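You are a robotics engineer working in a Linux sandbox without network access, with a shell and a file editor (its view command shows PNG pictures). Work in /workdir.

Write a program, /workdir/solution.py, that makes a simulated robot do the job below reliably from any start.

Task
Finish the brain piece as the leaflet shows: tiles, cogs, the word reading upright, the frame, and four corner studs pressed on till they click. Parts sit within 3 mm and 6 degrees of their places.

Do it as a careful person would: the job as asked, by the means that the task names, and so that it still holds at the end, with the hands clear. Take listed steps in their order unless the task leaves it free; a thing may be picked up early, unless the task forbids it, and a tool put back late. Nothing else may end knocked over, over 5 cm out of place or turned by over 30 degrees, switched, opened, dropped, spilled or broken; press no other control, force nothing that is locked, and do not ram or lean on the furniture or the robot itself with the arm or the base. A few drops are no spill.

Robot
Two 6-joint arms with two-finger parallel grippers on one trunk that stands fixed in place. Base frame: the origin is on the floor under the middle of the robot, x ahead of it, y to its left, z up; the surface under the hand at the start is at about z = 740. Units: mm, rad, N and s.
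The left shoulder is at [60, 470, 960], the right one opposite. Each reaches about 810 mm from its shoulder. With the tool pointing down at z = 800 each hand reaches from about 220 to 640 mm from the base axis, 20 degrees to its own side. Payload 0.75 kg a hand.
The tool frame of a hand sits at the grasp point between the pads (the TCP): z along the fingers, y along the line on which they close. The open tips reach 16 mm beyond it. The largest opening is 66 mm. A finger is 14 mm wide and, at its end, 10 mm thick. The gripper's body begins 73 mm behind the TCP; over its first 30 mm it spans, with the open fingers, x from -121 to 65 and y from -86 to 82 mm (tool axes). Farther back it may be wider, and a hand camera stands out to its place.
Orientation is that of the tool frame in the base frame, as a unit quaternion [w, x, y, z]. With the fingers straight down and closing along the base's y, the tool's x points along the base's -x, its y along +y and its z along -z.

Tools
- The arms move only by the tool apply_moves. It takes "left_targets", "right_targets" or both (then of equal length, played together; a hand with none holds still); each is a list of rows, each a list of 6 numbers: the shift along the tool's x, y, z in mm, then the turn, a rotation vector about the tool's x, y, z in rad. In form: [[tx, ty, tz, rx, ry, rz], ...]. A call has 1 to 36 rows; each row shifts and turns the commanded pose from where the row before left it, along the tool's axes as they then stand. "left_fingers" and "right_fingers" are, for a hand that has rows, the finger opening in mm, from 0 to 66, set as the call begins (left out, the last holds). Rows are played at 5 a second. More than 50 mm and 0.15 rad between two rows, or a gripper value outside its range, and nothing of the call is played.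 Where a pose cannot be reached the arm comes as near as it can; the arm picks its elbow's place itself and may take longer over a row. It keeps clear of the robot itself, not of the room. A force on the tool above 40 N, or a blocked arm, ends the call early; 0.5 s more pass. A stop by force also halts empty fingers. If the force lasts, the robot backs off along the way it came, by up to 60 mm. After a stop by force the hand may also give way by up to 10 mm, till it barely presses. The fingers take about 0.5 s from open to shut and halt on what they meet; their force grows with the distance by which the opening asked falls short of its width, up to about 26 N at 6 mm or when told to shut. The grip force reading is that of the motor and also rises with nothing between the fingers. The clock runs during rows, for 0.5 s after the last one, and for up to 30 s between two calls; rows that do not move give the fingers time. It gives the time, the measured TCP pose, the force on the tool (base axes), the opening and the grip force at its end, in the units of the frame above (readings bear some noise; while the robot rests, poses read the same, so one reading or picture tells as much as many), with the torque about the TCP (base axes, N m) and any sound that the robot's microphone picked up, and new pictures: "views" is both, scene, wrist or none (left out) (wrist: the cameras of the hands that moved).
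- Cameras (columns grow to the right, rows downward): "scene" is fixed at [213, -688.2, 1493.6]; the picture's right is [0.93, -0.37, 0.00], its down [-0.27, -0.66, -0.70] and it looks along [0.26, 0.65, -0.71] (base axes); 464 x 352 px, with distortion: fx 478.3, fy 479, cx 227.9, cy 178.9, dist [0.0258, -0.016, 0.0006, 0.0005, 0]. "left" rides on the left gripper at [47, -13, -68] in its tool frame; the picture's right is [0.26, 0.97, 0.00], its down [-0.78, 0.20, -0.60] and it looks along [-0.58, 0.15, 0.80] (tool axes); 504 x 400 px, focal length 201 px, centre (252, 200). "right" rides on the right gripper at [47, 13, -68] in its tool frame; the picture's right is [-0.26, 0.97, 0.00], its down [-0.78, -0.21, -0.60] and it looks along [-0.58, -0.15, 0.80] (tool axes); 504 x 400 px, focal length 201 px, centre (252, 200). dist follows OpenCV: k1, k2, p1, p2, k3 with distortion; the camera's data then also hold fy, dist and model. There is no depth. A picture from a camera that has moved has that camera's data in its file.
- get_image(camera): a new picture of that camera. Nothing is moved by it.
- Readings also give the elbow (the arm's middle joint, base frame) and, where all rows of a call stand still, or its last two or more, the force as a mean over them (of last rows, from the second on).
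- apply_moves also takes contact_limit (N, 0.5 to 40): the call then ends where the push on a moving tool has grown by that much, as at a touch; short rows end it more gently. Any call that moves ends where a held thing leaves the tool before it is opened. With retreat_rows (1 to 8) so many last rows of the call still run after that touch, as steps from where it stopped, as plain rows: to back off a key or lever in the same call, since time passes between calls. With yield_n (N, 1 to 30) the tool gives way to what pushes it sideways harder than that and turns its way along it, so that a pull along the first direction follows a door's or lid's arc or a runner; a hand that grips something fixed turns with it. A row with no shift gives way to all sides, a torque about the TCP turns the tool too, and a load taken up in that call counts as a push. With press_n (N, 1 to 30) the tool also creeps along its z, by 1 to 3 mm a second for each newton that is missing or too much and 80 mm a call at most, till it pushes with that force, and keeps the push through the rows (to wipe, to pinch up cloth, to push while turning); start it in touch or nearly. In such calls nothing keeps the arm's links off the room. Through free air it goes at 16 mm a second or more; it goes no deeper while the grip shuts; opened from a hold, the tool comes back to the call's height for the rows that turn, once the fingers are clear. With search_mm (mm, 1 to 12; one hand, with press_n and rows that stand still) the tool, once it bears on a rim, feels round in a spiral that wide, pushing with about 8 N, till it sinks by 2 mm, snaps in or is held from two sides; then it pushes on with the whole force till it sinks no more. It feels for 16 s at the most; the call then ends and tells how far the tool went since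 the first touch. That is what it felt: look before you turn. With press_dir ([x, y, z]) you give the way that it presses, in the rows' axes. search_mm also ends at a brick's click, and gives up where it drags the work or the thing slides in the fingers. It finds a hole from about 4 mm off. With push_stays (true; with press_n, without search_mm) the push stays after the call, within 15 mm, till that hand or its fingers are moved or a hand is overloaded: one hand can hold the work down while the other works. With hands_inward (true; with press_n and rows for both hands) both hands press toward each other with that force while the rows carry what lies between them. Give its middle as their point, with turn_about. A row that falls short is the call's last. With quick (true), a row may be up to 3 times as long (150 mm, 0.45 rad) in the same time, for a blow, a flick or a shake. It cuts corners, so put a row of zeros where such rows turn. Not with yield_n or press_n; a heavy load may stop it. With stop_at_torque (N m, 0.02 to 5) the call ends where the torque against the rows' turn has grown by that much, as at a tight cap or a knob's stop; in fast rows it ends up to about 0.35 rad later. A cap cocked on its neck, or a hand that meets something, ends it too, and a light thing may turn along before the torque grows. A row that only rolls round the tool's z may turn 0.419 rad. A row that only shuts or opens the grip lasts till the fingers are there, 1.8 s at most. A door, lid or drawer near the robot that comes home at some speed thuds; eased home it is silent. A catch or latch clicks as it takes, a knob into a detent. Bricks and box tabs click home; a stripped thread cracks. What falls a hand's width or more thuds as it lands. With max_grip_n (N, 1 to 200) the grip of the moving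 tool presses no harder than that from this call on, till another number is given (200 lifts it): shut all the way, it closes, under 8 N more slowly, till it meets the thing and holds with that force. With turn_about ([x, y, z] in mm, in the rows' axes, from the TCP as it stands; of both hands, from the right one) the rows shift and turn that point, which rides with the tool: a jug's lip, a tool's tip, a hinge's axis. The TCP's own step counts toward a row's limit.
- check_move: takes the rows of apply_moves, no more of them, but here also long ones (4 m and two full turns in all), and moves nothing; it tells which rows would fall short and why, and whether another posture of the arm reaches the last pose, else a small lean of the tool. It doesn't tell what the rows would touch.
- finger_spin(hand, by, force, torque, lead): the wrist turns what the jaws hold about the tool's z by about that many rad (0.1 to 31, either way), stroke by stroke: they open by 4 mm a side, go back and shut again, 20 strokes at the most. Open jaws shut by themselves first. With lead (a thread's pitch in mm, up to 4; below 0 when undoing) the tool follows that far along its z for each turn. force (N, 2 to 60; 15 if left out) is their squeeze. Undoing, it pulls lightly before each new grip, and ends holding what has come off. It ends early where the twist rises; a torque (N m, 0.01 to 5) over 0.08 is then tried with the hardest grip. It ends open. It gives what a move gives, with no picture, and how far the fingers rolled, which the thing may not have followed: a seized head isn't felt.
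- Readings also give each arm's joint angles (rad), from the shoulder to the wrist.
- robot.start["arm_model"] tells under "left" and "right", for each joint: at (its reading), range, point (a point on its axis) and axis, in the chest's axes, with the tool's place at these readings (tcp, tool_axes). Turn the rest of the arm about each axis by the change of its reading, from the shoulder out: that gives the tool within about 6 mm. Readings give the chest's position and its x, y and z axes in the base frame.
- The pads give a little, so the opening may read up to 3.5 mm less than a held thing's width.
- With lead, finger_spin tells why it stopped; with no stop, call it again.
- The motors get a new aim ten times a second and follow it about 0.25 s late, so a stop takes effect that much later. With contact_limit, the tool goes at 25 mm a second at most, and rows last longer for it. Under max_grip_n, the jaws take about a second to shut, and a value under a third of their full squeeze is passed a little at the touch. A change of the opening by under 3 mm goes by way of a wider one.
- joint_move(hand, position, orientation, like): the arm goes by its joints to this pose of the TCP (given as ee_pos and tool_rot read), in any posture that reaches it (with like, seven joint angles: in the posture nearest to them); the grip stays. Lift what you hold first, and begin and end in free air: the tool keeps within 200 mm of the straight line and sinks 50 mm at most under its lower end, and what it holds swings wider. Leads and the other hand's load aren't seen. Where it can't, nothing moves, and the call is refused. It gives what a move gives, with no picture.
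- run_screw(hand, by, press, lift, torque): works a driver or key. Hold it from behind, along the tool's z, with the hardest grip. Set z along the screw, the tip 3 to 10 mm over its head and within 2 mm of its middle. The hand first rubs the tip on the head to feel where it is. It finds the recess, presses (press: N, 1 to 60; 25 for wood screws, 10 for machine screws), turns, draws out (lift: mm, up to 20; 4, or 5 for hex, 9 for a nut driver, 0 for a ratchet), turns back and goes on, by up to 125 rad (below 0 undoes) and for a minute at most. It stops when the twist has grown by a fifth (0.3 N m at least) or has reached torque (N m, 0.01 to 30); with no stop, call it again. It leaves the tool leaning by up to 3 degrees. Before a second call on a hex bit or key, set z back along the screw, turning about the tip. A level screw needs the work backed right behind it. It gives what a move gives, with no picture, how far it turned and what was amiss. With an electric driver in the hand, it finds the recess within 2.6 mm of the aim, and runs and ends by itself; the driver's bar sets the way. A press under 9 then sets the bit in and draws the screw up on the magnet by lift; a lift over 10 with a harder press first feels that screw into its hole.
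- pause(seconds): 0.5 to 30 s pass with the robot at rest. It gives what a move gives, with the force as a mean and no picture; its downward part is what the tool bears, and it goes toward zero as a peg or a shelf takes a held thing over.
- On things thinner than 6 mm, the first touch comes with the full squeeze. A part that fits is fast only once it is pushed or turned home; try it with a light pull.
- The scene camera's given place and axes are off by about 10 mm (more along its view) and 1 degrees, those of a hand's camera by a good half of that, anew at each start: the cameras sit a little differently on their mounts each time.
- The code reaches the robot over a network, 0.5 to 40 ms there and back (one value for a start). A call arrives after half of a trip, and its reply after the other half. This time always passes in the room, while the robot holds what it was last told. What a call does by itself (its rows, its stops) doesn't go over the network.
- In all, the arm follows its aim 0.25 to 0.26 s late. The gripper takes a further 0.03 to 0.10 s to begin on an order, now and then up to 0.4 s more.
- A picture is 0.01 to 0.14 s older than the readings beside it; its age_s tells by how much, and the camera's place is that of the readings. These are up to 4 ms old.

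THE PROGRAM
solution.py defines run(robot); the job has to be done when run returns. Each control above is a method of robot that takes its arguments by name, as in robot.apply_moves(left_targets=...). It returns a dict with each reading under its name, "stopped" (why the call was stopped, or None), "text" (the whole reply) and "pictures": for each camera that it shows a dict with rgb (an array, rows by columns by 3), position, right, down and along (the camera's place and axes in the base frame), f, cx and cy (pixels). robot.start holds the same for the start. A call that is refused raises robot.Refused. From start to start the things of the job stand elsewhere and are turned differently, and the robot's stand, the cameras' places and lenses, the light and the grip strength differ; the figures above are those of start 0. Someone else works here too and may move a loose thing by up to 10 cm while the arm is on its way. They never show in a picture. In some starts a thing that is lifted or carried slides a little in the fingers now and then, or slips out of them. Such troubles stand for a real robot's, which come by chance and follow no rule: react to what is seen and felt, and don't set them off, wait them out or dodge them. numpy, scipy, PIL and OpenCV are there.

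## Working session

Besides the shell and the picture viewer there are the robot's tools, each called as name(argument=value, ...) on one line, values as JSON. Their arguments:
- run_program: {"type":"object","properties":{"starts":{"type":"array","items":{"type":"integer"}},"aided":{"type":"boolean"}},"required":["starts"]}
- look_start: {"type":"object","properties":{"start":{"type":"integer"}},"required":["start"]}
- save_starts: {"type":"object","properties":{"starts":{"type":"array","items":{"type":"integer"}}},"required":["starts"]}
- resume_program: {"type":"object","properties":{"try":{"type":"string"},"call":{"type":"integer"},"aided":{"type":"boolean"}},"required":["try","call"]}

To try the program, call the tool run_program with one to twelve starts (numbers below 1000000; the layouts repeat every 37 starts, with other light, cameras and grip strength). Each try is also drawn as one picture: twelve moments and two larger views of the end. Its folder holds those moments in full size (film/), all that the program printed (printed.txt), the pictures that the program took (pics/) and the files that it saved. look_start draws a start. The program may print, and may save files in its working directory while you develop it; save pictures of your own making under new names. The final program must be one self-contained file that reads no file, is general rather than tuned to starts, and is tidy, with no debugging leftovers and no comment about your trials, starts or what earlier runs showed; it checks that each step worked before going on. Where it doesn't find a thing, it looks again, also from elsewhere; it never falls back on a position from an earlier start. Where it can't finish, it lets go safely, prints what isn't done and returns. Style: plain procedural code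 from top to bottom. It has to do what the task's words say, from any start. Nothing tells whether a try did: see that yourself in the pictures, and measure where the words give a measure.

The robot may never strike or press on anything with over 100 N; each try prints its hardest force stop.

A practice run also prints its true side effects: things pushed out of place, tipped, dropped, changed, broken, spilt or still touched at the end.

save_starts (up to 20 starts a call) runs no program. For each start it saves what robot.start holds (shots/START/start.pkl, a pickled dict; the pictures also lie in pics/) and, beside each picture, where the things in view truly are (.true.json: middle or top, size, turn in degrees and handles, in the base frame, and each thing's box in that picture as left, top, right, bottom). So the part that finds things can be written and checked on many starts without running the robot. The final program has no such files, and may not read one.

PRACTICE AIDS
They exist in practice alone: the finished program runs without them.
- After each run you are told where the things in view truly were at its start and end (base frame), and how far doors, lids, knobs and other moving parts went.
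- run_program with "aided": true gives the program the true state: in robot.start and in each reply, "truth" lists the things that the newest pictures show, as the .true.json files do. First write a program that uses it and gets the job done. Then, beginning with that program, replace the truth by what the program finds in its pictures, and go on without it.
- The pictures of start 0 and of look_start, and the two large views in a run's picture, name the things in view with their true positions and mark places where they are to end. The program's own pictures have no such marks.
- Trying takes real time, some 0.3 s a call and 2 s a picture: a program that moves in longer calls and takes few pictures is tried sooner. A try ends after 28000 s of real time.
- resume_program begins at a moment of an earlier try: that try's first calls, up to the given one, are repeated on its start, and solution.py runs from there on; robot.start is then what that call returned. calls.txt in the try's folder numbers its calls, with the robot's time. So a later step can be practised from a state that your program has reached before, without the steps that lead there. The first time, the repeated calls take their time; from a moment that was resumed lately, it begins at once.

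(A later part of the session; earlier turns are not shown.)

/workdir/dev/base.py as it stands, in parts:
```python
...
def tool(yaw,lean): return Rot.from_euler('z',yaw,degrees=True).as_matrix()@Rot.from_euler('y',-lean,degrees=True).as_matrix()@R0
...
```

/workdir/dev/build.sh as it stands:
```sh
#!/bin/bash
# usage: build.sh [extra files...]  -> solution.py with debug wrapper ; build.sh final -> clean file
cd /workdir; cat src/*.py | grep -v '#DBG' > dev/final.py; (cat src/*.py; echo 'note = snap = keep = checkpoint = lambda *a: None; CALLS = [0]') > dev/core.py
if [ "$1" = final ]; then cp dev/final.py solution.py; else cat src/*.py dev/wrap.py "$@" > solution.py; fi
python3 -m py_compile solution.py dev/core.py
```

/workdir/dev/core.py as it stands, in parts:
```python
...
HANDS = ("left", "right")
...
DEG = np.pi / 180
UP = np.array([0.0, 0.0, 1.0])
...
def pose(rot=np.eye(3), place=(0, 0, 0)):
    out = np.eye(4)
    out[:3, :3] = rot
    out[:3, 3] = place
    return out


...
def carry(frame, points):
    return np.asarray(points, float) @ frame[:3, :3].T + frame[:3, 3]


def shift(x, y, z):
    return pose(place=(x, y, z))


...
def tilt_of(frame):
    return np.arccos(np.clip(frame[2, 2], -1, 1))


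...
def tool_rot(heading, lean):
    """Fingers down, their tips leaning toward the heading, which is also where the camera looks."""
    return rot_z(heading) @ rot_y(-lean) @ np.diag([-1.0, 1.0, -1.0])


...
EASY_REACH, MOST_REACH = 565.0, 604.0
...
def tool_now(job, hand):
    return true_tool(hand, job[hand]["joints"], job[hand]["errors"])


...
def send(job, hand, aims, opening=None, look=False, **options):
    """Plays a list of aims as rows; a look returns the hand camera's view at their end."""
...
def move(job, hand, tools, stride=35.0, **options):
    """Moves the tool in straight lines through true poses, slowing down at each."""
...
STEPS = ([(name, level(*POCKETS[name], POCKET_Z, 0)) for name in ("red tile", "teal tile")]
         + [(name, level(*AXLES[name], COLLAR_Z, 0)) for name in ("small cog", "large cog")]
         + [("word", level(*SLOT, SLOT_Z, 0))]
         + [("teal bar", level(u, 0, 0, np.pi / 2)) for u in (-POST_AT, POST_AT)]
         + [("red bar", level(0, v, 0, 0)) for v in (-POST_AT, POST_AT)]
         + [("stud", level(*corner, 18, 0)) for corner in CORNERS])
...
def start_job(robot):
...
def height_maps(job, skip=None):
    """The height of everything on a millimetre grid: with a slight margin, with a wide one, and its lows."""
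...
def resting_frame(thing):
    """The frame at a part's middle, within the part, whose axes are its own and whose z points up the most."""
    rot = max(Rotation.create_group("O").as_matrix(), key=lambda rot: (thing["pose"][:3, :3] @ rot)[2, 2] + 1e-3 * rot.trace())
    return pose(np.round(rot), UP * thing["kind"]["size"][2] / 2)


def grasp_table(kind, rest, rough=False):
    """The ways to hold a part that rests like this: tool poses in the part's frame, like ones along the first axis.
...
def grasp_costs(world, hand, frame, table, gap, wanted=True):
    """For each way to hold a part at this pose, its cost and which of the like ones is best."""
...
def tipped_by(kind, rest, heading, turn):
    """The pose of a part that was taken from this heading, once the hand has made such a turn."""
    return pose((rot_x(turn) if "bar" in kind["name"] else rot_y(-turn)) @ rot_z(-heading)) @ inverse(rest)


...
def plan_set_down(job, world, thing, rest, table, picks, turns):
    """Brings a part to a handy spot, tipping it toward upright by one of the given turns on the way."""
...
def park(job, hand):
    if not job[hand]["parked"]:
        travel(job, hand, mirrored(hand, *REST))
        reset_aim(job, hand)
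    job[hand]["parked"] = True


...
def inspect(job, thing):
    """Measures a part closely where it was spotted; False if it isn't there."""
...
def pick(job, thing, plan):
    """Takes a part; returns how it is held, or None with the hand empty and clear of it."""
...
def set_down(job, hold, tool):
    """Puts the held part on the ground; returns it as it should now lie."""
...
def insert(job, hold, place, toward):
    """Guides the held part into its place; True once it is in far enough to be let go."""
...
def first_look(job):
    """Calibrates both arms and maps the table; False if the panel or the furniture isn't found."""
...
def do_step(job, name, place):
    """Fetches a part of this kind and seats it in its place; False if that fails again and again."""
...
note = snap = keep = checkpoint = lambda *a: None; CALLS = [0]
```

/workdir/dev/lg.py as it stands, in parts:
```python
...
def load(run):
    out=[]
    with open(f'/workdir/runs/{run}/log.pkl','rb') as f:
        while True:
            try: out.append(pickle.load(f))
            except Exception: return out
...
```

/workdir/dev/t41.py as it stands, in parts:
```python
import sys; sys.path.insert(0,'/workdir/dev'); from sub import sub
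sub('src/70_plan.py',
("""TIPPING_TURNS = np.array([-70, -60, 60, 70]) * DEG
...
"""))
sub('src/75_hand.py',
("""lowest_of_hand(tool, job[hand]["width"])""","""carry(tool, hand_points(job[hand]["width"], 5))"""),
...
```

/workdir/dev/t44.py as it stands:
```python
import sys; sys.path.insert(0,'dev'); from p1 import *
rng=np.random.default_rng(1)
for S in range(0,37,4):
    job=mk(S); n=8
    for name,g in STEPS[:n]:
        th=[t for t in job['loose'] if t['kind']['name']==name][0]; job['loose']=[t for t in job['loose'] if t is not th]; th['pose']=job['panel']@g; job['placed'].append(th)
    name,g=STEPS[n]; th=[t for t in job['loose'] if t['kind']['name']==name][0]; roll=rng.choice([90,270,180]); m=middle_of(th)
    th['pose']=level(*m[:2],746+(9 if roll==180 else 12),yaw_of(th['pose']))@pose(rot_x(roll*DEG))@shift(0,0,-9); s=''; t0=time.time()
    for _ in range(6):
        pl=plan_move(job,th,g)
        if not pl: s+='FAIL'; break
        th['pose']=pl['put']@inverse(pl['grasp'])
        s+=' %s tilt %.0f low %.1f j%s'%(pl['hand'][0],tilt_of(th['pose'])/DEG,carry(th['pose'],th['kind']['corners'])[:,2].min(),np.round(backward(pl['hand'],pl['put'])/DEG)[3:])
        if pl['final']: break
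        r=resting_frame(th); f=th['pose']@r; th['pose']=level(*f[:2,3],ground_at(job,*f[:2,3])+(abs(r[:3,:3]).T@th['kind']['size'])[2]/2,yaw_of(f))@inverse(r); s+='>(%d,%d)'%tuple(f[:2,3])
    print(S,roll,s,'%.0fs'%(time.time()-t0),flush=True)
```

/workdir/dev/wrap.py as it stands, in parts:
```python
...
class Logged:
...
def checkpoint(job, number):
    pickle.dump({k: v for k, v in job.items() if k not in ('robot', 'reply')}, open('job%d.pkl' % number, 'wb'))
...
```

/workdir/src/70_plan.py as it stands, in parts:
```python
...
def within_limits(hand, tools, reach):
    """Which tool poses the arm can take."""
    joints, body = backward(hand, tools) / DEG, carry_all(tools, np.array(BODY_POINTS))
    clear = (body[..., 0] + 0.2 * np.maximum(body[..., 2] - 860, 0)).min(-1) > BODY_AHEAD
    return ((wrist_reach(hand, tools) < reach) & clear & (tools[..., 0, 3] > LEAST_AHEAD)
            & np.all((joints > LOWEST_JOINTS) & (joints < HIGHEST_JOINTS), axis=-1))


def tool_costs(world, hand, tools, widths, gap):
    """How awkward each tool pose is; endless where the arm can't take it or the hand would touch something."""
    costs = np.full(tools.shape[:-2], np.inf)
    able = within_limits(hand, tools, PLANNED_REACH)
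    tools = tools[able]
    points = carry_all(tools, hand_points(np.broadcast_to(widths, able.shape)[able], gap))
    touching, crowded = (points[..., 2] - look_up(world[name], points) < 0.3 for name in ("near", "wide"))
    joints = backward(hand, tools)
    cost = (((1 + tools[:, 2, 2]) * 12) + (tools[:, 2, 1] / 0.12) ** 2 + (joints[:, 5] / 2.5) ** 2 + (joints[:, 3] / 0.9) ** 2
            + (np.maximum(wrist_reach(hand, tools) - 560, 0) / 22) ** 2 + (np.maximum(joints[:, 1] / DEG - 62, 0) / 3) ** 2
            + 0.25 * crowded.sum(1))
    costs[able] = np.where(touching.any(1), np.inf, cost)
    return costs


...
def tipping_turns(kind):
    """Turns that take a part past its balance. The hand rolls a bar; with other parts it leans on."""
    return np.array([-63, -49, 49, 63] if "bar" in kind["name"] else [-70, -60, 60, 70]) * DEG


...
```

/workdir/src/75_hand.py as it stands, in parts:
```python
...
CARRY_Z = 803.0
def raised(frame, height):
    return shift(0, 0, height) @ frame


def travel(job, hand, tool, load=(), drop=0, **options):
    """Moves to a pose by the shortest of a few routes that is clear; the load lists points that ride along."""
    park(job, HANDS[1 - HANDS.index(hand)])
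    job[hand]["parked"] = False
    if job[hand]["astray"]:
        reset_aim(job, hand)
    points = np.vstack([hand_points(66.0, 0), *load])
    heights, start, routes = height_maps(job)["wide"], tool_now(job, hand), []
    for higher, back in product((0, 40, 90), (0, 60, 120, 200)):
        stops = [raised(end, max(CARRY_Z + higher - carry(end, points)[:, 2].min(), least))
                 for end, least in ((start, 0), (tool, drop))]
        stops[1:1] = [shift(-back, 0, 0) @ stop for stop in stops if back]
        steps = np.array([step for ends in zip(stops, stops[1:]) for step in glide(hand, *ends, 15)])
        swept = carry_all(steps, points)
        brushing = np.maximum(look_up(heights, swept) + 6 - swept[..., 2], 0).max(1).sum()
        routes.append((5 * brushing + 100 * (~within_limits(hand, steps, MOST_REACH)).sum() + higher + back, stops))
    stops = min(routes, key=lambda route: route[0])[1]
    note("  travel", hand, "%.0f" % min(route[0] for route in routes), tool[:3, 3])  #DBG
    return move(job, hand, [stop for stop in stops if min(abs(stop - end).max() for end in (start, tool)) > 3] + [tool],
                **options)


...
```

```bash
cd /workdir; cat > dev/rolltest.py <<'EOF'

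def run(robot):
    global tipping_costs, onward_cost
    robot = Logged(robot)
    job = start_job(robot)
    first_look(job)
    real, real_on = tipping_costs, onward_cost
    number = 0
    for name, place in STEPS[5:9]:
        number += 1
        thing = take_from_list(job, name, job["panel"] @ place)
        for k in range(1 + (number == 3)):
            if not inspect(job, thing): break
            world, rest = height_maps(job, thing), resting_frame(thing)
            table = grasp_table(thing["kind"], rest)
            picks = {hand: grasp_costs(world, hand, thing["pose"], table, 5) for hand in HANDS}
            def tipping_costs(kind, rest, table, turn):
                ups = np.array([tipped_by(kind, rest, h, turn)[2, 2] for h in table["heading"]])
                return np.where(ups < rest[2, 2] - 0.3, table["cost"], np.inf)
            onward_cost = lambda *a: 0
            plan = plan_set_down(job, world, thing, rest, table, picks, np.array([-63, 63] if rest[2, 2] > .5 else [-49, 49]) * DEG)
            tipping_costs, onward_cost = real, real_on
            note("ROLL over", bool(plan))
            hold = plan and pick(job, thing, dict(plan, gap=5))
            if hold: thing = set_down(job, hold, plan["put"])
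        job["loose"].append(thing)
        note("STEP", len(job["placed"]), name); checkpoint(job, len(job["placed"]))
        others = [t for t in job["loose"] if t["kind"] is thing["kind"] and t is not thing]
        global take_from_list
        old = take_from_list
        def once(job, name, goal):
            global take_from_list
            take_from_list = old
            job["loose"] = [t for t in job["loose"] if t is not thing]
            return thing
        take_from_list = once
        if not do_step(job, name, place): break
    for hand in HANDS: park(job, hand)
    note("END", len(job["placed"]))
EOF
sed -i '/^        global take_from_list$/d; s/    global tipping_costs, onward_cost/    global tipping_costs, onward_cost, take_from_list/' dev/rolltest.py; dev/build.sh dev/rolltest.py
```

```text
(no output)
```

run_program(starts=[33,8,20], aided=true)

```text
start 33: the program ran to its end; ended at 607 s after 335 calls; force stops 0; side effects: none; picture: runs/022_start33/film.png
truly, at the start (base frame, mm): mounted brain panel middle [402.0, 0.0, 764.0], turned -90.0 degrees; teal flower tile middle [470.0, 173.0, 754.0], turned -92.0 degrees; red flower tile middle [531.0, 111.0, 754.0], turned 100.0 degrees; large cog middle [482.0, 422.0, 744.0], turned -163.0 degrees; small cog middle [361.0, -224.0, 750.0], turned 68.0 degrees; word block middle [580.0, -184.0, 753.0], turned 97.0 degrees; teal frame bar middle [545.0, 280.0, 755.0], turned -169.0 degrees; red frame bar middle [507.0, -245.0, 755.0], turned -90.0 degrees; teal frame bar middle [422.0, 350.0, 755.0], turned 0.0 degrees; red frame bar middle [610.0, -315.0, 754.0], turned -130.0 degrees; corner stud middle [267.0, 205.0, 748.0], turned -129.0 degrees; corner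 stud middle [541.0, -92.0, 754.0], turned -31.0 degrees; corner stud middle [332.0, -305.0, 754.0], turned 172.0 degrees; corner stud middle [440.0, -250.0, 754.0], turned -70.0 degrees; gray project board middle [442.0, 0.0, 743.0], turned -90.0 degrees
truly, at the end (base frame, mm): mounted brain panel middle [404.0, 4.0, 764.0], turned -90.0 degrees; large cog middle [482.0, 422.0, 744.0], turned -163.0 degrees; small cog middle [361.0, -224.0, 750.0], turned 68.0 degrees; teal frame bar middle [404.0, 92.0, 765.0], turned -180.0 degrees; red frame bar middle [316.0, 4.0, 765.0], turned -90.0 degrees; teal frame bar middle [404.0, -84.0, 765.0], turned -180.0 degrees; red frame bar middle [492.0, 4.0, 765.0], turned -90.0 degrees; corner stud middle [267.0, 205.0, 748.0], turned -129.0 degrees; corner stud middle [332.0, -305.0, 754.0], turned 173.0 degrees; corner stud middle [440.0, -250.0, 754.0], turned -70.0 degrees; red t-shirt middle [412.0, -750.0, 742.0]

start 8: the program ran to its end; ended at 667 s after 354 calls; force stops 0; side effects: none; picture: runs/022_start8/film.png
truly, at the start (base frame, mm): mounted brain panel middle [400.0, 60.0, 764.0], turned -98.0 degrees; teal flower tile middle [625.0, 337.0, 754.0], turned 1.0 degrees; red flower tile middle [438.0, -207.0, 754.0], turned -178.0 degrees; large cog middle [422.0, 501.0, 744.0], turned -131.0 degrees; small cog middle [552.0, 197.0, 750.0], turned -151.0 degrees; word block middle [546.0, 282.0, 753.0], turned 121.0 degrees; teal frame bar middle [472.0, 345.0, 755.0], turned 0.0 degrees; red frame bar middle [552.0, -141.0, 755.0], turned 95.0 degrees; teal frame bar middle [472.0, 400.0, 755.0], turned 0.0 degrees; red frame bar middle [612.0, -101.0, 755.0],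 turned -85.0 degrees; corner stud middle [416.0, 242.0, 754.0], turned -73.0 degrees; corner stud middle [598.0, 273.0, 754.0], turned -10.0 degrees; corner stud middle [450.0, -274.0, 754.0], turned -78.0 degrees; corner stud middle [562.0, 69.0, 754.0], turned -127.0 degrees; gray project board middle [492.0, 50.0, 743.0], turned -90.0 degrees; brain piece leaflet middle [762.0, 50.0, 873.0], turned -90.0 degrees
truly, at the end (base frame, mm): mounted brain panel middle [400.0, 60.0, 764.0], turned -99.0 degrees; teal flower tile middle [625.0, 337.0, 754.0], turned 0.0 degrees; red flower tile middle [438.0, -207.0, 754.0], turned -178.0 degrees; large cog middle [422.0, 501.0, 744.0], turned -131.0 degrees; small cog middle [552.0, 197.0, 750.0], turned -151.0 degrees; word block middle [546.0, 282.0, 753.0], turned 121.0 degrees; teal frame bar middle [473.0, 371.0, 755.0], turned -1.0 degrees; red frame bar middle [552.0, -141.0, 755.0], turned 95.0 degrees; teal frame bar middle [477.0, 400.0, 755.0], turned 0.0 degrees; red frame bar middle [612.0, -101.0, 755.0], turned -85.0 degrees; corner stud middle [416.0, 242.0, 754.0], turned -73.0 degrees; corner stud middle [598.0, 273.0, 754.0], turned -10.0 degrees; corner stud middle [450.0, -274.0, 754.0], turned -78.0 degrees; corner stud middle [562.0, 69.0, 754.0], turned -127.0 degrees; red t-shirt middle [462.0, -700.0, 742.0]

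start 20: the program ran to its end; ended at 727 s after 382 calls; force stops 0; side effects: none; picture: runs/022_start20/film.png
truly, at the start (base frame, mm): mounted brain panel middle [402.0, 0.0, 764.0], turned -90.0 degrees; teal flower tile middle [496.0, 236.0, 754.0], turned -26.0 degrees; red flower tile middle [270.0, -99.0, 751.0], turned -121.0 degrees; large cog middle [266.0, 162.0, 748.0], turned 13.0 degrees; small cog middle [576.0, 32.0, 750.0], turned 41.0 degrees; word block middle [490.0, 168.0, 753.0], turned 5.0 degrees; teal frame bar middle [422.0, 295.0, 755.0], turned 0.0 degrees; red frame bar middle [471.0, -330.0, 755.0], turned -99.0 degrees; teal frame bar middle [499.0, 367.0, 755.0], turned -7.0 degrees; red frame bar middle [565.0, -245.0, 755.0], turned -90.0 degrees; corner stud middle [381.0, 166.0, 754.0], turned 0.0 degrees; corner stud middle [417.0, 241.0, 754.0], turned -36.0 degrees; corner stud middle [528.0, -26.0, 754.0], turned 81.0 degrees; corner stud middle [637.0, -285.0, 748.0], turned -44.0 degrees; gray project board middle [442.0, 0.0, 743.0], turned -90.0 degrees; brain piece leaflet middle [712.0, 0.0, 873.0], turned -90.0 degrees
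truly, at the end (base frame, mm): mounted brain panel middle [403.0, 3.0, 764.0], turned -91.0 degrees; teal flower tile middle [496.0, 236.0, 754.0], turned -26.0 degrees; red flower tile middle [270.0, -99.0, 751.0], turned -121.0 degrees; large cog middle [266.0, 162.0, 748.0], turned 13.0 degrees; small cog middle [576.0, 32.0, 750.0], turned 41.0 degrees; word block middle [490.0, 168.0, 753.0], turned 5.0 degrees; teal frame bar middle [404.0, 91.0, 765.0], turned -1.0 degrees; red frame bar middle [490.0, 3.0, 765.0], turned -91.0 degrees; teal frame bar middle [402.0, -85.0, 765.0], turned 179.0 degrees; red frame bar middle [315.0, 5.0, 765.0], turned -90.0 degrees; corner stud middle [381.0, 166.0, 754.0], turned 0.0 degrees; corner stud middle [417.0, 241.0, 754.0], turned -36.0 degrees; corner stud middle [528.0, -26.0, 754.0], turned 81.0 degrees; corner stud middle [637.0, -285.0, 748.0], turned -44.0 degrees; red t-shirt middle [412.0, -750.0, 742.0]
The left arm was stopped: stopped in row 8 (left hand): the held thing left the tool; the commanded pose is now the measured one
```

```bash
cd /workdir; for s in 33 8 20; do echo == $s; grep "STEP\|ROLL\|inspect\|plan\|PLAN\|FALLEN\|SETBACK\|STALL\|HEARD\|STOPPED\|END" runs/022_start$s/notes.txt | cut -c1-135 | head -44; done
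```

```text
== 33
30|105|105   inspect teal bar True 0.78 [545.68 278.43 755.07] tilt 1 yaw 11 False
30|105|106 ROLL over True
51|136|132 STEP 0 teal bar
53|144|140   inspect teal bar True 0.81 [445.21 296.6  754.88] tilt 0 yaw 0 False
53|144|140   plan left final True gap 5 rough False tip 0 lean 0 0 reach 386 487 [361.52  87.71 779.2 ]
65|160|154   FALLEN [446.53 297.26 781.72]
65|160|154   SETBACK 1
67|168|162   inspect teal bar True 0.82 [440.5  296.54 754.76] tilt 0 yaw -0 False
67|168|162   plan left final True gap 5 rough False tip 0 lean 0 0 reach 375 482 [353.52  87.73 779.2 ]
110|226|223   inspect teal bar True 0.84 [422.62 349.04 754.62] tilt 0 yaw -0 False
110|226|224 ROLL over True
128|253|253 STEP 1 teal bar
130|256|259   inspect teal bar True 0.85 [414.32 321.93 753.33] tilt 0 yaw 28 False
130|256|259   plan left final True gap 5 rough False tip 0 lean 30 30 reach 504 584 [335.92 -87.61 781.53]
139|271|273   SETBACK 1
142|280|283   inspect teal bar True 0.83 [415.45 319.   754.59] tilt 0 yaw 30 False
142|280|283   plan left final True gap 5 rough False tip 0 lean 30 30 reach 504 584 [335.92 -87.61 781.53]
188|352|371   inspect red bar True 0.81 [ 506.49 -246.08  755.3 ] tilt 0 yaw 90 False
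188|352|372 ROLL over True
208|386|405   inspect red bar True 0.86 [ 449.51 -285.12  754.78] tilt 0 yaw 57 False
208|386|406 ROLL over True
227|413|433 STEP 2 red bar
229|421|441   inspect red bar True 0.86 [ 452.05 -286.84  754.83] tilt 0 yaw 57 False
229|421|442   plan right final True gap 5 rough False tip 0 lean 0 0 reach 399 499 [313.74 -41.17 779.2 ]
273|484|540   inspect red bar False 0.18 [ 620.   -315.45  756.37] tilt 0 yaw 50 False
273|484|540 STEP 3 red bar
275|492|550   inspect red bar False 0.18 [ 619.69 -315.81  755.34] tilt 0 yaw 51 False
275|492|550   SETBACK 1
295|551|614   inspect red bar True 0.90 [ 583.85 -298.15  755.13] tilt 0 yaw 77 False
295|551|615   plan right final True gap 5 rough False tip 0 lean 15 15 reach 508 573 [491.89 -42.38 780.98]
335|607|689 END 4
== 8
30|105|107   inspect teal bar True 0.82 [468.72 344.05 754.3 ] tilt 0 yaw -0 False
30|105|108 ROLL over True
49|134|135 STEP 0 teal bar
51|142|143   inspect teal bar True 0.79 [470.13 369.74 754.04] tilt 0 yaw -1 False
51|142|146   NO PLAN
51|142|146   SETBACK 1
71|207|199   inspect teal bar False 0.22 [502.8  368.73 751.02] tilt 0 yaw -1 False
71|207|199   SETBACK 2
91|270|259   inspect teal bar True 0.76 [470.28 370.13 754.21] tilt 0 yaw -1 False
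91|270|259   plan left final True gap 5 rough False tip 0 lean 5 5 reach 349 416 [352.41 155.55 782.92]
102|285|277   STALLED
105|289|283   SETBACK 3
108|296|292   inspect teal bar True 0.75 [469.65 369.82 753.96] tilt 0 yaw -1 False
108|296|293   plan left final True gap 5 rough False tip 0 lean 15 15 reach 313 389 [349.56 155.98 783.98]
122|313|315   SETBACK 4
124|320|323   inspect teal bar True 0.85 [469.85 369.62 754.02] tilt 0 yaw -1 False
124|320|324   plan left final True gap 5 rough False tip 0 lean 15 15 reach 313 389 [349.56 155.98 783.98]
138|337|343   SETBACK 5
140|344|351   inspect teal bar True 0.73 [470.02 369.91 754.37] tilt 0 yaw -1 False
140|344|351   plan left final True gap 5 rough False tip 0 lean 10 10 reach 331 402 [350.99 155.77 783.52]
151|358|365   STALLED
154|361|368   SETBACK 6
157|369|375   inspect teal bar True 0.79 [470.43 369.85 754.38] tilt 0 yaw -1 False
157|369|376   plan left final True gap 5 rough False tip 0 lean 10 10 reach 332 402 [350.99 155.77 783.52]
168|384|389   STALLED
171|387|393   SETBACK 7
174|394|402   inspect teal bar True 0.76 [470.05 369.91 753.98] tilt 0 yaw -1 False
174|394|402   plan left final True gap 5 rough False tip 0 lean 15 15 reach 313 389 [349.56 155.98 783.98]
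188|412|421   SETBACK 8
190|418|429   inspect teal bar True 0.74 [469.97 369.85 754.58] tilt 0 yaw -1 False
190|418|430   plan left final True gap 5 rough False tip 0 lean 5 5 reach 349 416 [352.41 155.55 782.92]
203|435|450   SETBACK 9
205|442|458   inspect teal bar True 0.80 [470.43 369.81 754.1 ] tilt 0 yaw -1 False
205|442|459   plan left final True gap 5 rough False tip 0 lean 10 10 reach 332 402 [350.99 155.77 783.52]
216|457|478   STALLED
219|460|484   SETBACK 10
222|469|494   inspect teal bar True 0.79 [470.17 369.62 754.19] tilt 0 yaw -1 False
222|469|495   plan left final True gap 5 rough False tip 0 lean 5 5 reach 349 416 [352.41 155.55 782.92]
233|483|512   STALLED
236|487|518   SETBACK 11
239|494|528   inspect teal bar True 0.73 [470.16 369.92 754.07] tilt 0 yaw -1 False
239|494|529   plan left final True gap 5 rough False tip 0 lean 15 15 reach 314 389 [349.56 155.98 783.98]
253|511|551   SETBACK 12
255|518|561   inspect teal bar True 0.77 [470.09 370.09 754.01] tilt 0 yaw -1 False
== 20
30|107|110   inspect teal bar True 0.83 [422.35 295.76 755.04] tilt 0 yaw 0 False
30|107|111 ROLL over True
31|113|116 STEP 0 teal bar
33|120|124   inspect teal bar False 0.36 [432.53 305.7  755.9 ] tilt 90 yaw 1 False
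33|120|124   SETBACK 1
53|182|176   inspect teal bar True 0.83 [485.17 304.44 754.88] tilt 0 yaw 1 False
53|182|177   plan left final True gap 5 rough False tip 0 lean 0 0 reach 427 493 [371.04  88.55 779.2 ]
95|240|236   inspect teal bar True 0.86 [499.02 368.34 755.32] tilt 0 yaw 173 False
95|240|237 ROLL over True
113|268|268 STEP 1 teal bar
115|275|277   inspect teal bar True 0.86 [480.02 370.44 754.8 ] tilt 0 yaw -179 False
115|275|282   plan left final False gap 5 rough False tip 0 lean 0 0 reach 393 341 [326.  256.5 769.2]
128|297|303 STOPPED stopped in row 8 (left hand): the held thing left the tool; the commanded pose is now the measured one
128|297|303   FALLEN [457.09 337.   807.7 ]
131|303|313   inspect teal bar False 0.18 [466.84 349.69 753.91] tilt 0 yaw 167 False
131|303|313   SETBACK 1
151|365|370   inspect teal bar True 0.80 [468.97 370.83 755.31] tilt 0 yaw 1 False
151|365|374   plan left final False gap 5 rough False tip 0 lean 0 0 reach 397 391 [374.25 237.22 769.2 ]
173|405|410   inspect teal bar True 0.83 [362.31 216.79 754.61] tilt 0 yaw -120 False
173|405|411   plan right final True gap 5 rough False tip 0 lean 35 35 reach 571 415 [338.25 -87.86 781.43]
219|472|497   inspect red bar True 0.93 [ 568.77 -243.1   755.08] tilt 0 yaw 90 False
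219|472|499 ROLL over True
241|510|545   inspect red bar True 0.76 [ 401.8  -229.09  755.09] tilt 0 yaw 38 False
241|510|546 ROLL over True
257|536|578 STEP 2 red bar
259|544|588   inspect red bar True 0.88 [ 326.37 -218.63  755.42] tilt 0 yaw 87 False
259|544|589   plan right final True gap 5 rough False tip 0 lean 0 0 reach 338 500 [315.54 -40.57 779.2 ]
302|604|681   inspect red bar True 0.86 [ 475.54 -328.83  755.31] tilt 1 yaw 81 False
302|604|682 ROLL over True
323|637|704 STEP 3 red bar
325|639|711   inspect red bar True 0.90 [ 417.3  -317.27  754.74] tilt 1 yaw -23 False
325|639|711   plan right final True gap 5 rough False tip 0 lean 11 10 reach 333 579 [491.94 -49.04 780.52]
332|649|718   SETBACK 1
335|659|726   inspect red bar True 0.89 [ 418.18 -315.6   755.5 ] tilt 0 yaw -23 False
335|659|726   plan right final True gap 5 rough False tip 0 lean 10 10 reach 337 579 [491.94 -49.04 780.52]
382|727|792 END 4
```

```bash
cd /workdir; awk -F'|' '$1>=30 && $1<=66' runs/022_start33/notes.txt | cut -c1-150; awk -F'|' '$1>=130 && $1<=140' runs/022_start33/notes.txt | cut -c1-150;  python3 dev/sn.py 022_start33,022_start8 36 66 held,inspect,hover 0 0.6 5
```

```text
30|105|105   inspect teal bar True 0.78 [545.68 278.43 755.07] tilt 1 yaw 11 False
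30|105|106 ROLL over True
30|105|107   travel left 0 [505.92 271.32 819.4 ]
31|113|111   hover 0.82 n 192 [ 0.62  0.52 -0.62] [ 0.37 -0.07  0.14]
32|115|113   hover 0.78 n 187 [-0.01  0.13  0.34] [ 0.12 -0.05  0.01]
32|115|113     lower 21.3 push -0.4 [-0.29 -0.24] 0.03 [-0.15  2.52  2.32  0.1  -0.46  0.01] tilt 0.2
33|115|114     lower 14.5 push -1.3 [2.14 0.81] 0.13 [-0.31  2.05 -0.87  0.07 -0.43  0.03] tilt 0.8
34|116|114     lower 11.1 push -0.8 [-0.1   0.72] -0.18 [ 0.07  2.24 -0.13  0.1  -0.4   0.04] tilt 0.3
35|117|115     lower 6.7 push -0.8 [-1.02  0.76] -0.15 [ 0.41  2.17  0.83  0.05 -0.41  0.03] tilt 0.2
36|118|115     lower 5.0 push -0.0 [-0.49  0.84] -0.15 [ 0.34  2.48  0.72  0.09 -0.42  0.09] tilt 0.2
37|118|116     lower 2.2 push -0.3 [-0.05  0.24] -0.25 [ 0.41  2.33 -0.22  0.09 -0.45  0.05] tilt 0.4
38|119|116     lower 0.7 push -0.3 [-1.05 -0.54] 0.44 [-0.    2.34  1.27 -0.11 -0.44 -0.03] tilt 0.4
39|120|117     lower -0.2 push -0.2 [-0.98 -0.42] -0.01 [-0.71  2.4   0.05  0.04 -0.35 -0.01] tilt 0.4
41|122|119   closed w 22.9 of 24.0 [ 0.02  0.21 -0.46] 32.0
42|124|122   held 0.78 n 151 w 22.9 [-0.8   0.11  0.17] [ 0.12  0.01 -0.54]
42|124|122   travel left 0 [405.5  275.35 809.89]
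43|129|126   held 0.72 n 153 w 22.9 [-1.04  0.11 -0.06] [-0.04  0.03 -0.14]
43|129|126     lower 20.5 push -1.1 [0.87 0.96] -0.14 [-0.18  2.09 -2.03 -0.12 -0.43 -0.03] tilt 0.3
44|129|127     lower 14.9 push -0.1 [-0.    0.76] 0.01 [-0.18  2.41 -0.23 -0.02 -0.42 -0.03] tilt 0.6
45|130|127     lower 8.6 push -1.0 [0.05 0.49] 0.03 [ 0.08  2.08 -0.68  0.09 -0.43 -0.09] tilt 0.7
46|131|128     lower 5.8 push -0.1 [0.04 0.33] 0.07 [ 0.29  2.33 -0.53 -0.05 -0.45 -0.04] tilt 0.9
47|132|128     lower 3.8 push -0.6 [-0.3   0.21] 0.13 [-0.14  2.14  0.12  0.1  -0.41 -0.07] tilt 1.1
48|132|129     lower 1.9 push -1.0 [-1.3   0.06] 0.19 [ 0.52  1.99  0.49 -0.03 -0.41 -0.06] tilt 1.4
49|133|130     lower -1.4 push -1.8 [ 0.28 -0.  ] -0.12 [ 0.01  1.7  -1.03 -0.06 -0.12 -0.06] tilt 1.1
51|136|132 STEP 0 teal bar
51|136|132   travel left 0 [492.47 268.5  946.87]
53|144|140   inspect teal bar True 0.81 [445.21 296.6  754.88] tilt 0 yaw 0 False
53|144|140   plan left final True gap 5 rough False tip 0 lean 0 0 reach 386 487 [361.52  87.71 779.2 ]
53|144|140   travel left 0 [404.71 296.56 819.08]
54|150|144   hover 0.82 n 192 [ 0.57  0.44 -0.86] [ 0.36 -0.07  0.15]
55|152|146   hover 0.77 n 187 [ 0.18 -0.14  0.23] [-0.13 -0.02 -0.11]
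55|152|146     lower 21.0 push 0.3 [-0.17 -0.42] -0.22 [-0.32  2.48  2.5   0.1  -0.44  0.04] tilt 0.2
56|152|146     lower 15.4 push -0.4 [1.55 0.68] -0.04 [-0.69  2.25 -0.11  0.06 -0.46  0.02] tilt 0.5
57|153|147     lower 11.0 push 0.2 [0.5  0.94] -0.13 [ 0.57  2.46  0.01 -0.08 -0.41 -0.04] tilt 0.3
58|154|148     lower 5.9 push -0.2 [0.25 0.17] -0.10 [ 0.17  2.31 -0.61 -0.09 -0.44 -0.08] tilt 0.3
59|154|148     lower 4.6 push -0.2 [-0.88 -1.01] 0.37 [ 0.1   2.28  0.54  0.1  -0.44  0.06] tilt 0.3
60|155|149     lower 2.0 push -1.3 [-0.34 -0.5 ] 0.38 [-0.07  1.86 -0.22 -0.11 -0.47 -0.08] tilt 0.4
61|156|149     lower 0.9 push -0.9 [-0.83  0.55] -0.07 [ 0.01  2.02  0.83  0.05 -0.43 -0.  ] tilt 0.4
62|157|150     lower -0.5 push -0.6 [-0.52  0.63] -0.06 [ 0.53  2.12 -0.08  0.09 -0.32  0.06] tilt 0.4
64|159|152   closed w 22.9 of 24.0 [-0.02  0.33 -0.34] 32.1
65|160|154   slid? 0.32 -> 0.36
65|160|154   held 0.32 n 63 w 0.0 [-0.45  0.05 -0.31] [ 0.39 -0.74  0.1 ]
65|160|154   OUT OF REACH False
65|160|154   FALLEN [446.53 297.26 781.72]
65|160|154   SETBACK 1
65|160|155   travel left 0 [493.56 280.02 920.  ]
130|256|257 SHORT  row 1 (row 1: joint 5 at its end (1 is at the shoulder); short by 9.0 mm and 0.122 rad)
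130|256|257 ASTRAY left [ 173.05 -888.97  790.57 -371.67 -933.11 1611.43]
130|256|259   inspect teal bar True 0.85 [414.32 321.93 753.33] tilt 0 yaw 28 False
130|256|259   plan left final True gap 5 rough False tip 0 lean 30 30 reach 504 584 [335.92 -87.61 781.53]
131|258|261   travel left 240 [471.55 352.9  819.86]
132|259|262 SHORT  row 1 (row 1: joint 5 at its end (1 is at the shoulder); short by 11.0 mm and 0.0 rad)
133|261|264 ASTRAY left [ 578.03 -259.15  308.25 -670.89 -667.54 3818.37]
133|261|264   hover 0.83 n 105 [ 0.63 -0.55  0.56] [ 0.38 -0.66  0.67]
134|267|268 SHORT  row 30 (row 30: joint 5 at its end (1 is at the shoulder); short by 2.0 mm and 0.07 rad)
135|268|271 SHORT  row 1 (row 1: joint 5 at its end (1 is at the shoulder); short by 12.0 mm and 0.122 rad)
135|268|271 ASTRAY left [   6.13 -257.46  323.89  269.18 -770.05  -27.78]
135|268|271   hover 0.82 n 39 [-0.66 -3.14  0.92] [0.03 0.5  0.09]
135|268|271     lower 86.0 push -1.1 [53.07 31.97] 9.49 [ 0.16  1.89 -0.63  0.09  0.35 -0.03] tilt 42.6
136|269|271     lower 86.4 push -2.9 [51.84 32.07] 9.74 [ 0.52  1.16 -2.51 -0.07  0.38  0.02] tilt 42.3
137|270|272   closed w 34.1 of 24.0 [101.    -6.37 -29.78] 0.1
139|271|273 SHORT  row 1 (row 1: joint 5 at its end (1 is at the shoulder); short by 16.0 mm and 0.122 rad)
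139|271|273 ASTRAY left [ -0.02 -70.08  13.5  -21.78  48.25 -36.11]
139|271|273   SETBACK 1
140|272|275   travel left 100 [463.52 327.51 919.81]
11
```

View /workdir/dev/a.png

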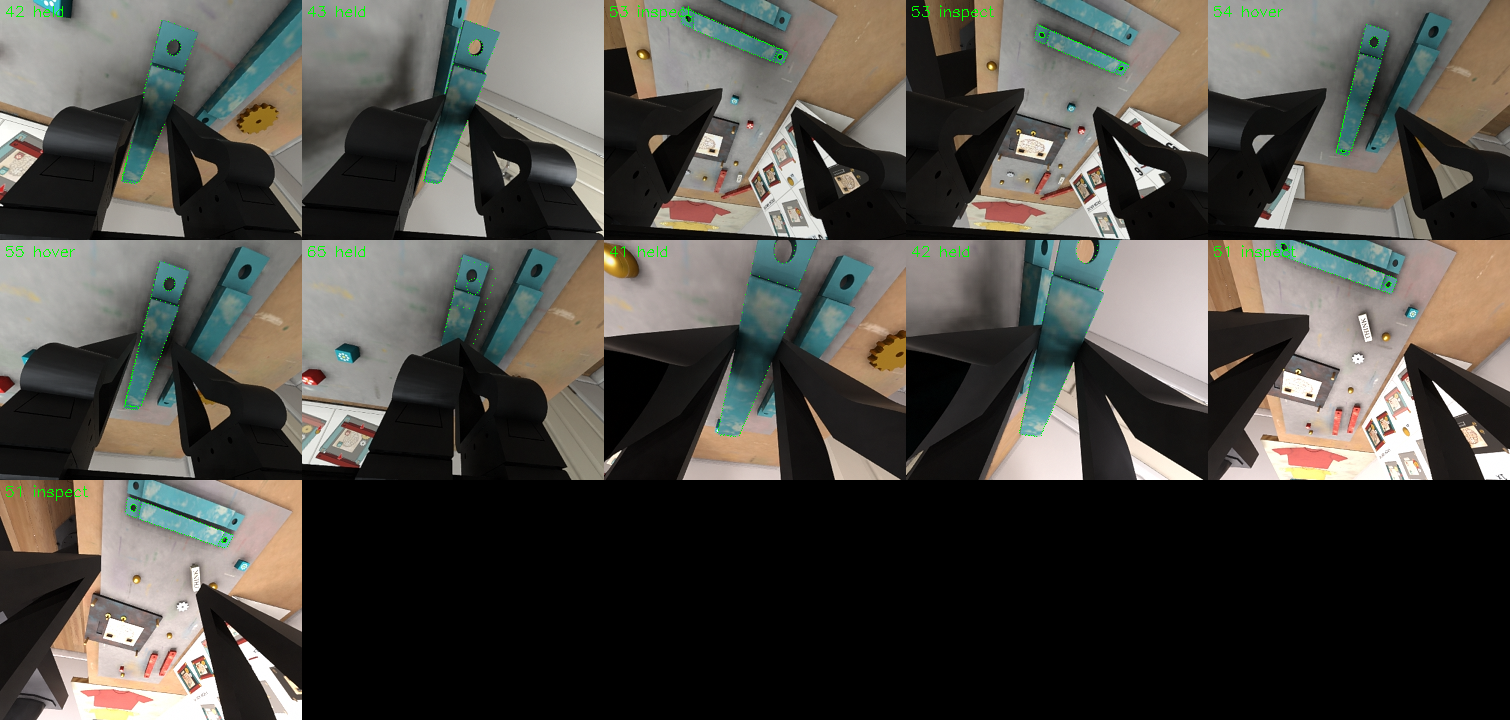

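```bash
cd /workdir; cat dev/lg.py; awk -F'|' '$1>=120 && $1<=130' runs/022_start33/notes.txt | cut -c1-150; python3 - <<'EOF'
import pickle,sys,numpy as np
sys.path.insert(0,'/workdir/dev'); from core import *
np.set_printoptions(suppress=True,linewidth=200,precision=0)
f=open('/workdir/runs/022_start33/log.pkl','rb'); i=0
while i<131:
    n,a,r=pickle.load(f); i+=1
    if i>=126: print(i,n,len(a.get('left_targets',[])),np.array(r['left_ee_pos']),np.array(r['left_joint angles'])/DEG, r['stopped'], r['text'][:200] if i==130 else '')
EOF
awk -F'|' '$1>=323 && $1<=333' runs/022_start20/notes.txt | cut -c1-150
```

```text
"""lg.py run from to : calls of a log"""
import sys,pickle,numpy as np
np.set_printoptions(suppress=True,linewidth=200,precision=2)
def load(run):
    out=[]
    with open(f'/workdir/runs/{run}/log.pkl','rb') as f:
        while True:
            try: out.append(pickle.load(f))
            except Exception: return out
if __name__=='__main__':
    L=load(sys.argv[1])
    for i in range(int(sys.argv[2]),int(sys.argv[3])+1):
        n,a,r=L[i-1]
        h='left' if 'left_targets' in a or a.get('hand')=='left' else 'right'
        rows=np.array(a.get(h+'_targets',[[0]*6]))
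        print(i,n,h,len(rows),'sum',rows.sum(0)[:3],a.get(h+'_fingers'),'pos',np.array(r[h+'_ee_pos']),'F',np.array(r[h+'_force']),'M',np.array(r[h+'_moment']),'w',r[h+'_width'],r.get('heard') or '',(r['stopped'] or '')[:60])
        if len(sys.argv)>4: print(rows, np.array(r[h+'_joint angles']))
120|240|237   closed w 22.9 of 24.0 [0.9  0.24 0.36] 32.0
121|242|239   held 0.78 n 152 w 22.9 [-1.1   0.43  0.12] [ 0.34  0.12 -1.17]
121|242|240   travel left 100 [386.32 276.79 809.89]
122|247|245   held 0.80 n 154 w 22.9 [-1.07  0.13 -0.04] [-0.11  0.13  0.08]
122|247|245     lower 19.1 push 1.3 [-0.03  0.66] 0.13 [-0.1   2.59 -1.53 -0.07 -0.45  0.  ] tilt 0.3
123|248|246     lower 13.5 push 0.6 [-0.98  0.57] 0.28 [-0.21  2.41  0.54  0.04 -0.39 -0.08] tilt 0.6
124|249|247     lower 8.7 push 1.2 [0.02 0.85] -0.02 [ 0.03  2.66 -0.82 -0.09 -0.41  0.  ] tilt 0.4
125|249|248     lower 4.5 push 0.3 [ 0.53 -0.02] -0.00 [ 0.62  2.41 -0.62 -0.01 -0.44 -0.05] tilt 0.4
126|250|249     lower 3.0 push 2.9 [-0.24 -0.37] 0.01 [-0.21  3.37  0.39  0.09 -0.14 -0.06] tilt 0.7
128|253|253 STEP 1 teal bar
128|253|253   travel left 100 [471.44 319.63 950.78]
129|255|255 SHORT  row 3 (row 3: joint 5 at its end (1 is at the shoulder); short by 8.0 mm and 0.0 rad)
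129|255|255 ASTRAY left [ 363.35 -753.06  599.66 -372.13 -871.56 1794.61]
130|256|257 SHORT  row 1 (row 1: joint 5 at its end (1 is at the shoulder); short by 9.0 mm and 0.122 rad)
130|256|257 ASTRAY left [ 173.05 -888.97  790.57 -371.67 -933.11 1611.43]
130|256|259   inspect teal bar True 0.85 [414.32 321.93 753.33] tilt 0 yaw 28 False
130|256|259   plan left final True gap 5 rough False tip 0 lean 30 30 reach 504 584 [335.92 -87.61 781.53]
126 apply_moves 1 [383. 280. 790.] [ 39.  61.   0.  63. -17. 116.  70.] None 
127 apply_moves 2 [382. 280. 789.] [ 39.  61.   0.  63. -17. 115.  70.] None 
128 apply_moves 7 [400. 255. 802.] [ 40.  66.   0.  51. -18. 123.  68.] None 
129 apply_moves 23 [399. 256. 838.] [ 40.  61.   0.  53. -18. 125.  67.] None 
130 apply_moves 30 [398. 257. 838.] [ 40.  61.   0.  53. -18. 125.  67.] None time: 255.8
left_ee_pos: [397.6, 257.1, 837.6]
left_tool_rot: [-0.166, -0.218, 0.828, 0.489]
left_force: [20.5, -17.6, -9.4]
left_moment: [-0.38, -0.17, -0.13]
left_width: 65.5
left_grasp_force: 0.1
l
131 joint_move 0 [395. 260. 836.] [ 40.  61.   0.  54. -18. 125.  67.] None 
323|637|704 STEP 3 red bar
323|637|705   travel right 100 [ 399.57 -266.39  949.11]
324|638|706 SHORT  row 2 (row 2: joint 5 at its end (1 is at the shoulder); short by 18.0 mm and 0.0 rad)
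324|638|706 ASTRAY right [ -163.62  -929.87   841.14   393.96  -923.72 -1595.14]
325|639|707 SHORT  row 1 (row 1: joint 5 at its end (1 is at the shoulder); short by 7.0 mm and 0.122 rad)
325|639|707 ASTRAY right [ -352.89  -786.99   626.51   393.86  -861.86 -1794.04]
325|639|711   inspect red bar True 0.90 [ 417.3  -317.27  754.74] tilt 1 yaw -23 False
325|639|711   plan right final True gap 5 rough False tip 0 lean 11 10 reach 333 579 [491.94 -49.04 780.52]
326|643|713   travel right 0 [ 369.59 -297.4   819.8 ]
327|644|715 SHORT  row 2 (row 2: joint 5 at its end (1 is at the shoulder); short by 9.0 mm and 0.0 rad)
327|644|715 ASTRAY right [ -108.74  -799.66  1189.16   146.3  -1509.08   -12.69]
327|644|715   hover 0.88 n 136 [-0.15 -0.08 -0.26] [ 0.06 -0.14  0.05]
328|646|716 SHORT  row 1 (row 1: joint 5 at its end (1 is at the shoulder); short by 7.0 mm and 0.14 rad)
328|646|716 ASTRAY right [ -107.73  -715.9   1198.97   106.67 -1606.1     35.99]
328|646|716   hover 0.86 n 90 [ 0.08 -0.25 -0.38] [-0.12  0.14 -0.23]
328|646|716     lower 81.5 push -16.7 [-31.05  -1.91] 12.44 [ 0.19 -4.23  1.14 -0.12 -0.22  0.1 ] tilt 64.8
329|647|717     lower 82.0 push -16.6 [-21.81  -2.69] 12.68 [ 0.36 -4.05  1.42  0.08 -0.39 -0.03] tilt 66.4
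330|648|717   closed w 33.9 of 24.0 [ 2.01 67.47 45.27] 0.1
332|649|718 SHORT  row 1 (row 1: joint 5 at its end (1 is at the shoulder); short by 8.0 mm and 0.122 rad)
332|649|718 ASTRAY right [  18.05  103.66 -267.17  -24.19  148.63  -59.69]
332|649|718   SETBACK 1
333|650|720   travel right 100 [ 369.59 -302.16  919.1 ]
```

```bash
cd /workdir; python3 - <<'EOF'
import sys; sys.path.insert(0,'/workdir/dev'); from lg import *
L=load('022_start33')
for i in (129,132): print(L[i-1][2]['text'].split('chest axes')[-1][-900:]); print(L[i-1][2].keys())
EOF
grep -h SHORT runs/019_*/notes.txt runs/020_*/notes.txt | cut -c1-140 | head -30; grep -h "travel" runs/019_*/notes.txt runs/020_*/notes.txt | awk '{print int($4/100)*100}' | sort -n | uniq -c
```

```text
: [[1.0, 0.0, 0.0], [0.0, 1.0, 0.0], [0.0, 0.0, 1.0]]
dict_keys(['stopped', 'text', 'time', 'left_ee_pos', 'left_tool_rot', 'left_force', 'left_moment', 'left_width', 'left_grasp_force', 'left_joint angles', 'left_elbow', 'left hand out of reach, approached as far as the arm can', 'right_ee_pos', 'right_tool_rot', 'right_force', 'right_moment', 'right_width', 'right_grasp_force', 'right_joint angles', 'right_elbow', "left joints allow a turn about the tool's z of", 'chest position', 'chest axes', 'truth'])
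: [[1.0, 0.0, 0.0], [0.0, 1.0, 0.0], [0.0, 0.0, 1.0]]
dict_keys(['stopped', 'text', 'time', 'left_ee_pos', 'left_tool_rot', 'left_force', 'left_moment', 'left_width', 'left_grasp_force', 'left_joint angles', 'left_elbow', 'left hand out of reach, approached as far as the arm can', 'right_ee_pos', 'right_tool_rot', 'right_force', 'right_moment', 'right_width', 'right_grasp_force', 'right_joint angles', 'right_elbow', "left joints allow a turn about the tool's z of", 'chest position', 'chest axes', 'truth'])
463|742|981 SHORT  row 1 (row 1: the arm can't take that pose from this posture; short by 0.0 mm and 0.052 rad)
510|845|1113 SHORT  row 1 (row 1: the arm can't take that pose from this posture; short by 0.0 mm and 0.052 rad)
489|830|1066 SHORT  row 1 (row 1: the arm can't take that pose from this posture; short by 0.0 mm and 0.07 rad)
585|980|1243 SHORT  row 1 (row 1: the arm can't take that pose from this posture; short by 0.0 mm and 0.052 rad)
548|917|1154 SHORT  row 1 (row 1: the arm can't take that pose from this posture; short by 0.0 mm and 0.052 rad)
488|773|1062 SHORT  row 1 (row 1: the arm can't take that pose from this posture; short by 0.0 mm and 0.052 rad)
633|1018|1348 SHORT  row 1 (row 1: the arm can't take that pose from this posture; short by 0.0 mm and 0.07 rad)
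639|1033|1312 SHORT  row 1 (row 1: the arm can't take that pose from this posture; short by 0.0 mm and 0.07 rad)
   1772 0
      3 100
      1 200
```

```bash
cd /workdir; python3 - <<'EOF'
import sys; sys.path.insert(0,'/workdir/dev'); from lg import *
L=load('022_start33')
for i in (129,132):
  for k,v in L[i-1][2].items():
    if 'reach' in k or 'allow' in k: print(k,v)
EOF
grep -B6 -A3 SHORT runs/019_*/notes.txt runs/020_*/notes.txt | cut -c1-190 | sed 's/notes.txt//; s/runs.//' | head -24
```

```text
left hand out of reach, approached as far as the arm can row 3 (row 3: joint 5 at its end (1 is at the shoulder); short by 8.0 mm and 0.0 rad)
left joints allow a turn about the tool's z of [4.189, -1.745]
left hand out of reach, approached as far as the arm can row 1 (row 1: joint 5 at its end (1 is at the shoulder); short by 11.0 mm and 0.0 rad)
left joints allow a turn about the tool's z of [4.189, -1.745]
019_start21/-461|739|977   slid? 0.51 -> 0.74
019_start21/-461|739|977   held 0.74 n 12 w 17.6 [ -0.05 -11.86  -0.61] [-0.74  0.16 -0.26]
019_start21/-461|739|977   close 0.99 n 33 [-0.04  0.07  0.04]
019_start21/-461|739|977   left 2.5 tilt 11.4 [1.8  0.3  2.11]
019_start21/-462|740|979 HEARD snap
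019_start21/-462|740|979   pressed 6 [550.1  134.68 774.4 ] push 7.7 [-0.05  7.    3.73 -0.09 -0.31 -0.05] [ 0.    5.99  1.91  0.08  0.21 -0.  ]
019_start21/:463|742|981 SHORT  row 1 (row 1: the arm can't take that pose from this posture; short by 0.0 mm and 0.052 rad)
019_start21/-464|744|983 ASTRAY left [  -0.13   44.3  -106.7    -0.71  106.8    -1.98]
019_start21/-465|745|984   travel left 0 [574.12 173.1  868.4 ]
019_start21/-467|749|988   panel 0.80 n 196 [ 0.41  0.53 -0.68] [-0.1  -0.39 -0.12] [460.82  47.67]
--
019_start23/-508|842|1108   slid? 0.60 -> 0.74
019_start23/-508|842|1108   held 0.74 n 13 w 17.9 [ -0.02 -15.96  -0.  ] [-2.82 -0.15  1.82]
019_start23/-508|842|1108   close 1.00 n 11 [-0.01  0.14 -0.01]
019_start23/-508|842|1108   left 1.2 tilt 15.8 [1.27 3.72 0.68]
019_start23/-509|844|1112 HEARD snap
019_start23/-509|844|1112   pressed 6 [498.03  -6.02 773.62] push 7.2 [ 0.11  7.23  4.24 -0.17 -0.26 -0.1 ] [0.   6.52 2.13 0.02 0.43 0.  ]
019_start23/:510|845|1113 SHORT  row 1 (row 1: the arm can't take that pose from this posture; short by 0.0 mm and 0.052 rad)
019_start23/-511|847|1115 ASTRAY right [   1.34   53.23 -124.94   -4.99  127.95   -0.34]
019_start23/-512|848|1117   travel right 0 [458.39  17.58 867.1 ]
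019_start23/-514|852|1122   panel slid? 0.55 -> 0.64
--
019_start25/-487|827|1062   slid? 0.51 -> 0.42
019_start25/-487|827|1062   held 0.51 n 28 w 17.7 [ 0.02 -0.    0.05] [ 0.32 -0.02  0.06]
```

```bash
cd /workdir; cat > dev/t45.py <<'EOF'
import sys; sys.path.insert(0,'/workdir/dev'); from sub import sub
sub('src/70_plan.py',
("[-63, -49, 49, 63] if","[-49, 49] if"),
("""            + 0.25 * crowded.sum(1))""","""            + (np.maximum(joints[:, 4] / DEG - 102, 0) / 5) ** 2 + 0.25 * crowded.sum(1))"""))
sub('src/75_hand.py',
('''def travel(job, hand, tool, load=(), drop=0, **options):''','''def straightened(tool, part):
    """A tool pose with part of its lean taken out."""
    return pose(cv2.Rodrigues(part * np.cross(UP, tool[:3, 2]))[0] @ tool[:3, :3], tool[:3, 3])


def travel(job, hand, tool, load=(), drop=0, **options):'''),
("""    for higher, back in product((0, 40, 90), (0, 60, 120, 200)):
        stops = [raised(end, max(CARRY_Z + higher - carry(end, points)[:, 2].min(), least))
                 for end, least in ((start, 0), (tool, drop))]
""","""    for part, higher, back in product((0, 0.5), (0, 40, 90), (0, 60, 120, 200)):
        stops = [raised(end, max(CARRY_Z + higher - carry(end, points)[:, 2].min(), least))
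                 for end, least in ((straightened(start, part), 0), (tool, drop))]
"""),
("""        routes.append((5 * brushing + 100 * (~within_limits(hand, steps, MOST_REACH)).sum() + higher + back, stops))
""","""        beyond = (~within_limits(hand, np.vstack([stops[:1], steps]), MOST_REACH)).sum()
        routes.append((5 * brushing + 100 * beyond + 120 * part + higher + back, stops))
        if routes[-1][0] < 20:
            break
"""))
s=open('/workdir/dev/rolltest.py').read()
s=s.replace("""            if hold: thing = set_down(job, hold, plan["put"])
""","""            if hold:
                keep_go = let_go
                def let_go(job, hand, opening):
                    send(job, hand, [], opening=opening)
                    move(job, hand, [tool_now(job, hand) @ shift(95, 0, 0)], stride=12)
                    keep_go(job, hand, opening)
                thing = set_down(job, hold, plan["put"]); let_go = keep_go
""").replace("range(1 + (number == 3))","range(1)").replace("global tipping_costs, onward_cost, take_from_list","global tipping_costs, onward_cost, take_from_list, let_go").replace("[-63, 63]","[-68, 68]")
open('/workdir/dev/rolltest.py','w').write(s)
EOF
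python3 dev/t45.py; dev/build.sh dev/rolltest.py; python3 -c "
import sys; sys.path.insert(0,'dev'); from core import *
t=pose(tool_rot(0.3,0.8)); print(tilt_of(t)/DEG, tilt_of(straightened(t,0.5))/DEG)"; python3 dev/t44.py 2>&1 | cut -c1-150 | grep -v " 180 "
```

```text
134.16337638953414 154.71411459780697
0 270  r tilt 41 low 746.2 j[ 15.  97. -75.]>(374,-264) r tilt 0 low 756.0 j[  9.  69. -59.] 2s
4 270  r tilt 41 low 746.8 j[-21. 105.  74.]>(445,-264) r tilt 0 low 756.0 j[ 29.  57. -68.] 2s
16 90  r tilt 41 low 746.2 j[ 23.  98. -65.]>(470,-336) r tilt 0 low 756.0 j[ 0. 60. 50.] 2s
20 90  r tilt 41 low 746.2 j[ 27.  95. -61.]>(458,-287) r tilt 0 low 756.0 j[  8.  66. -52.] 2s
32 90  r tilt 41 low 746.2 j[-23. 101.  65.]>(482,-360) r tilt 0 low 756.0 j[  9.  69. -59.] 2s
36 90  r tilt 41 low 746.2 j[ 27.  95. -61.]>(458,-287) r tilt 0 low 756.0 j[  8.  66. -52.] 2s
```

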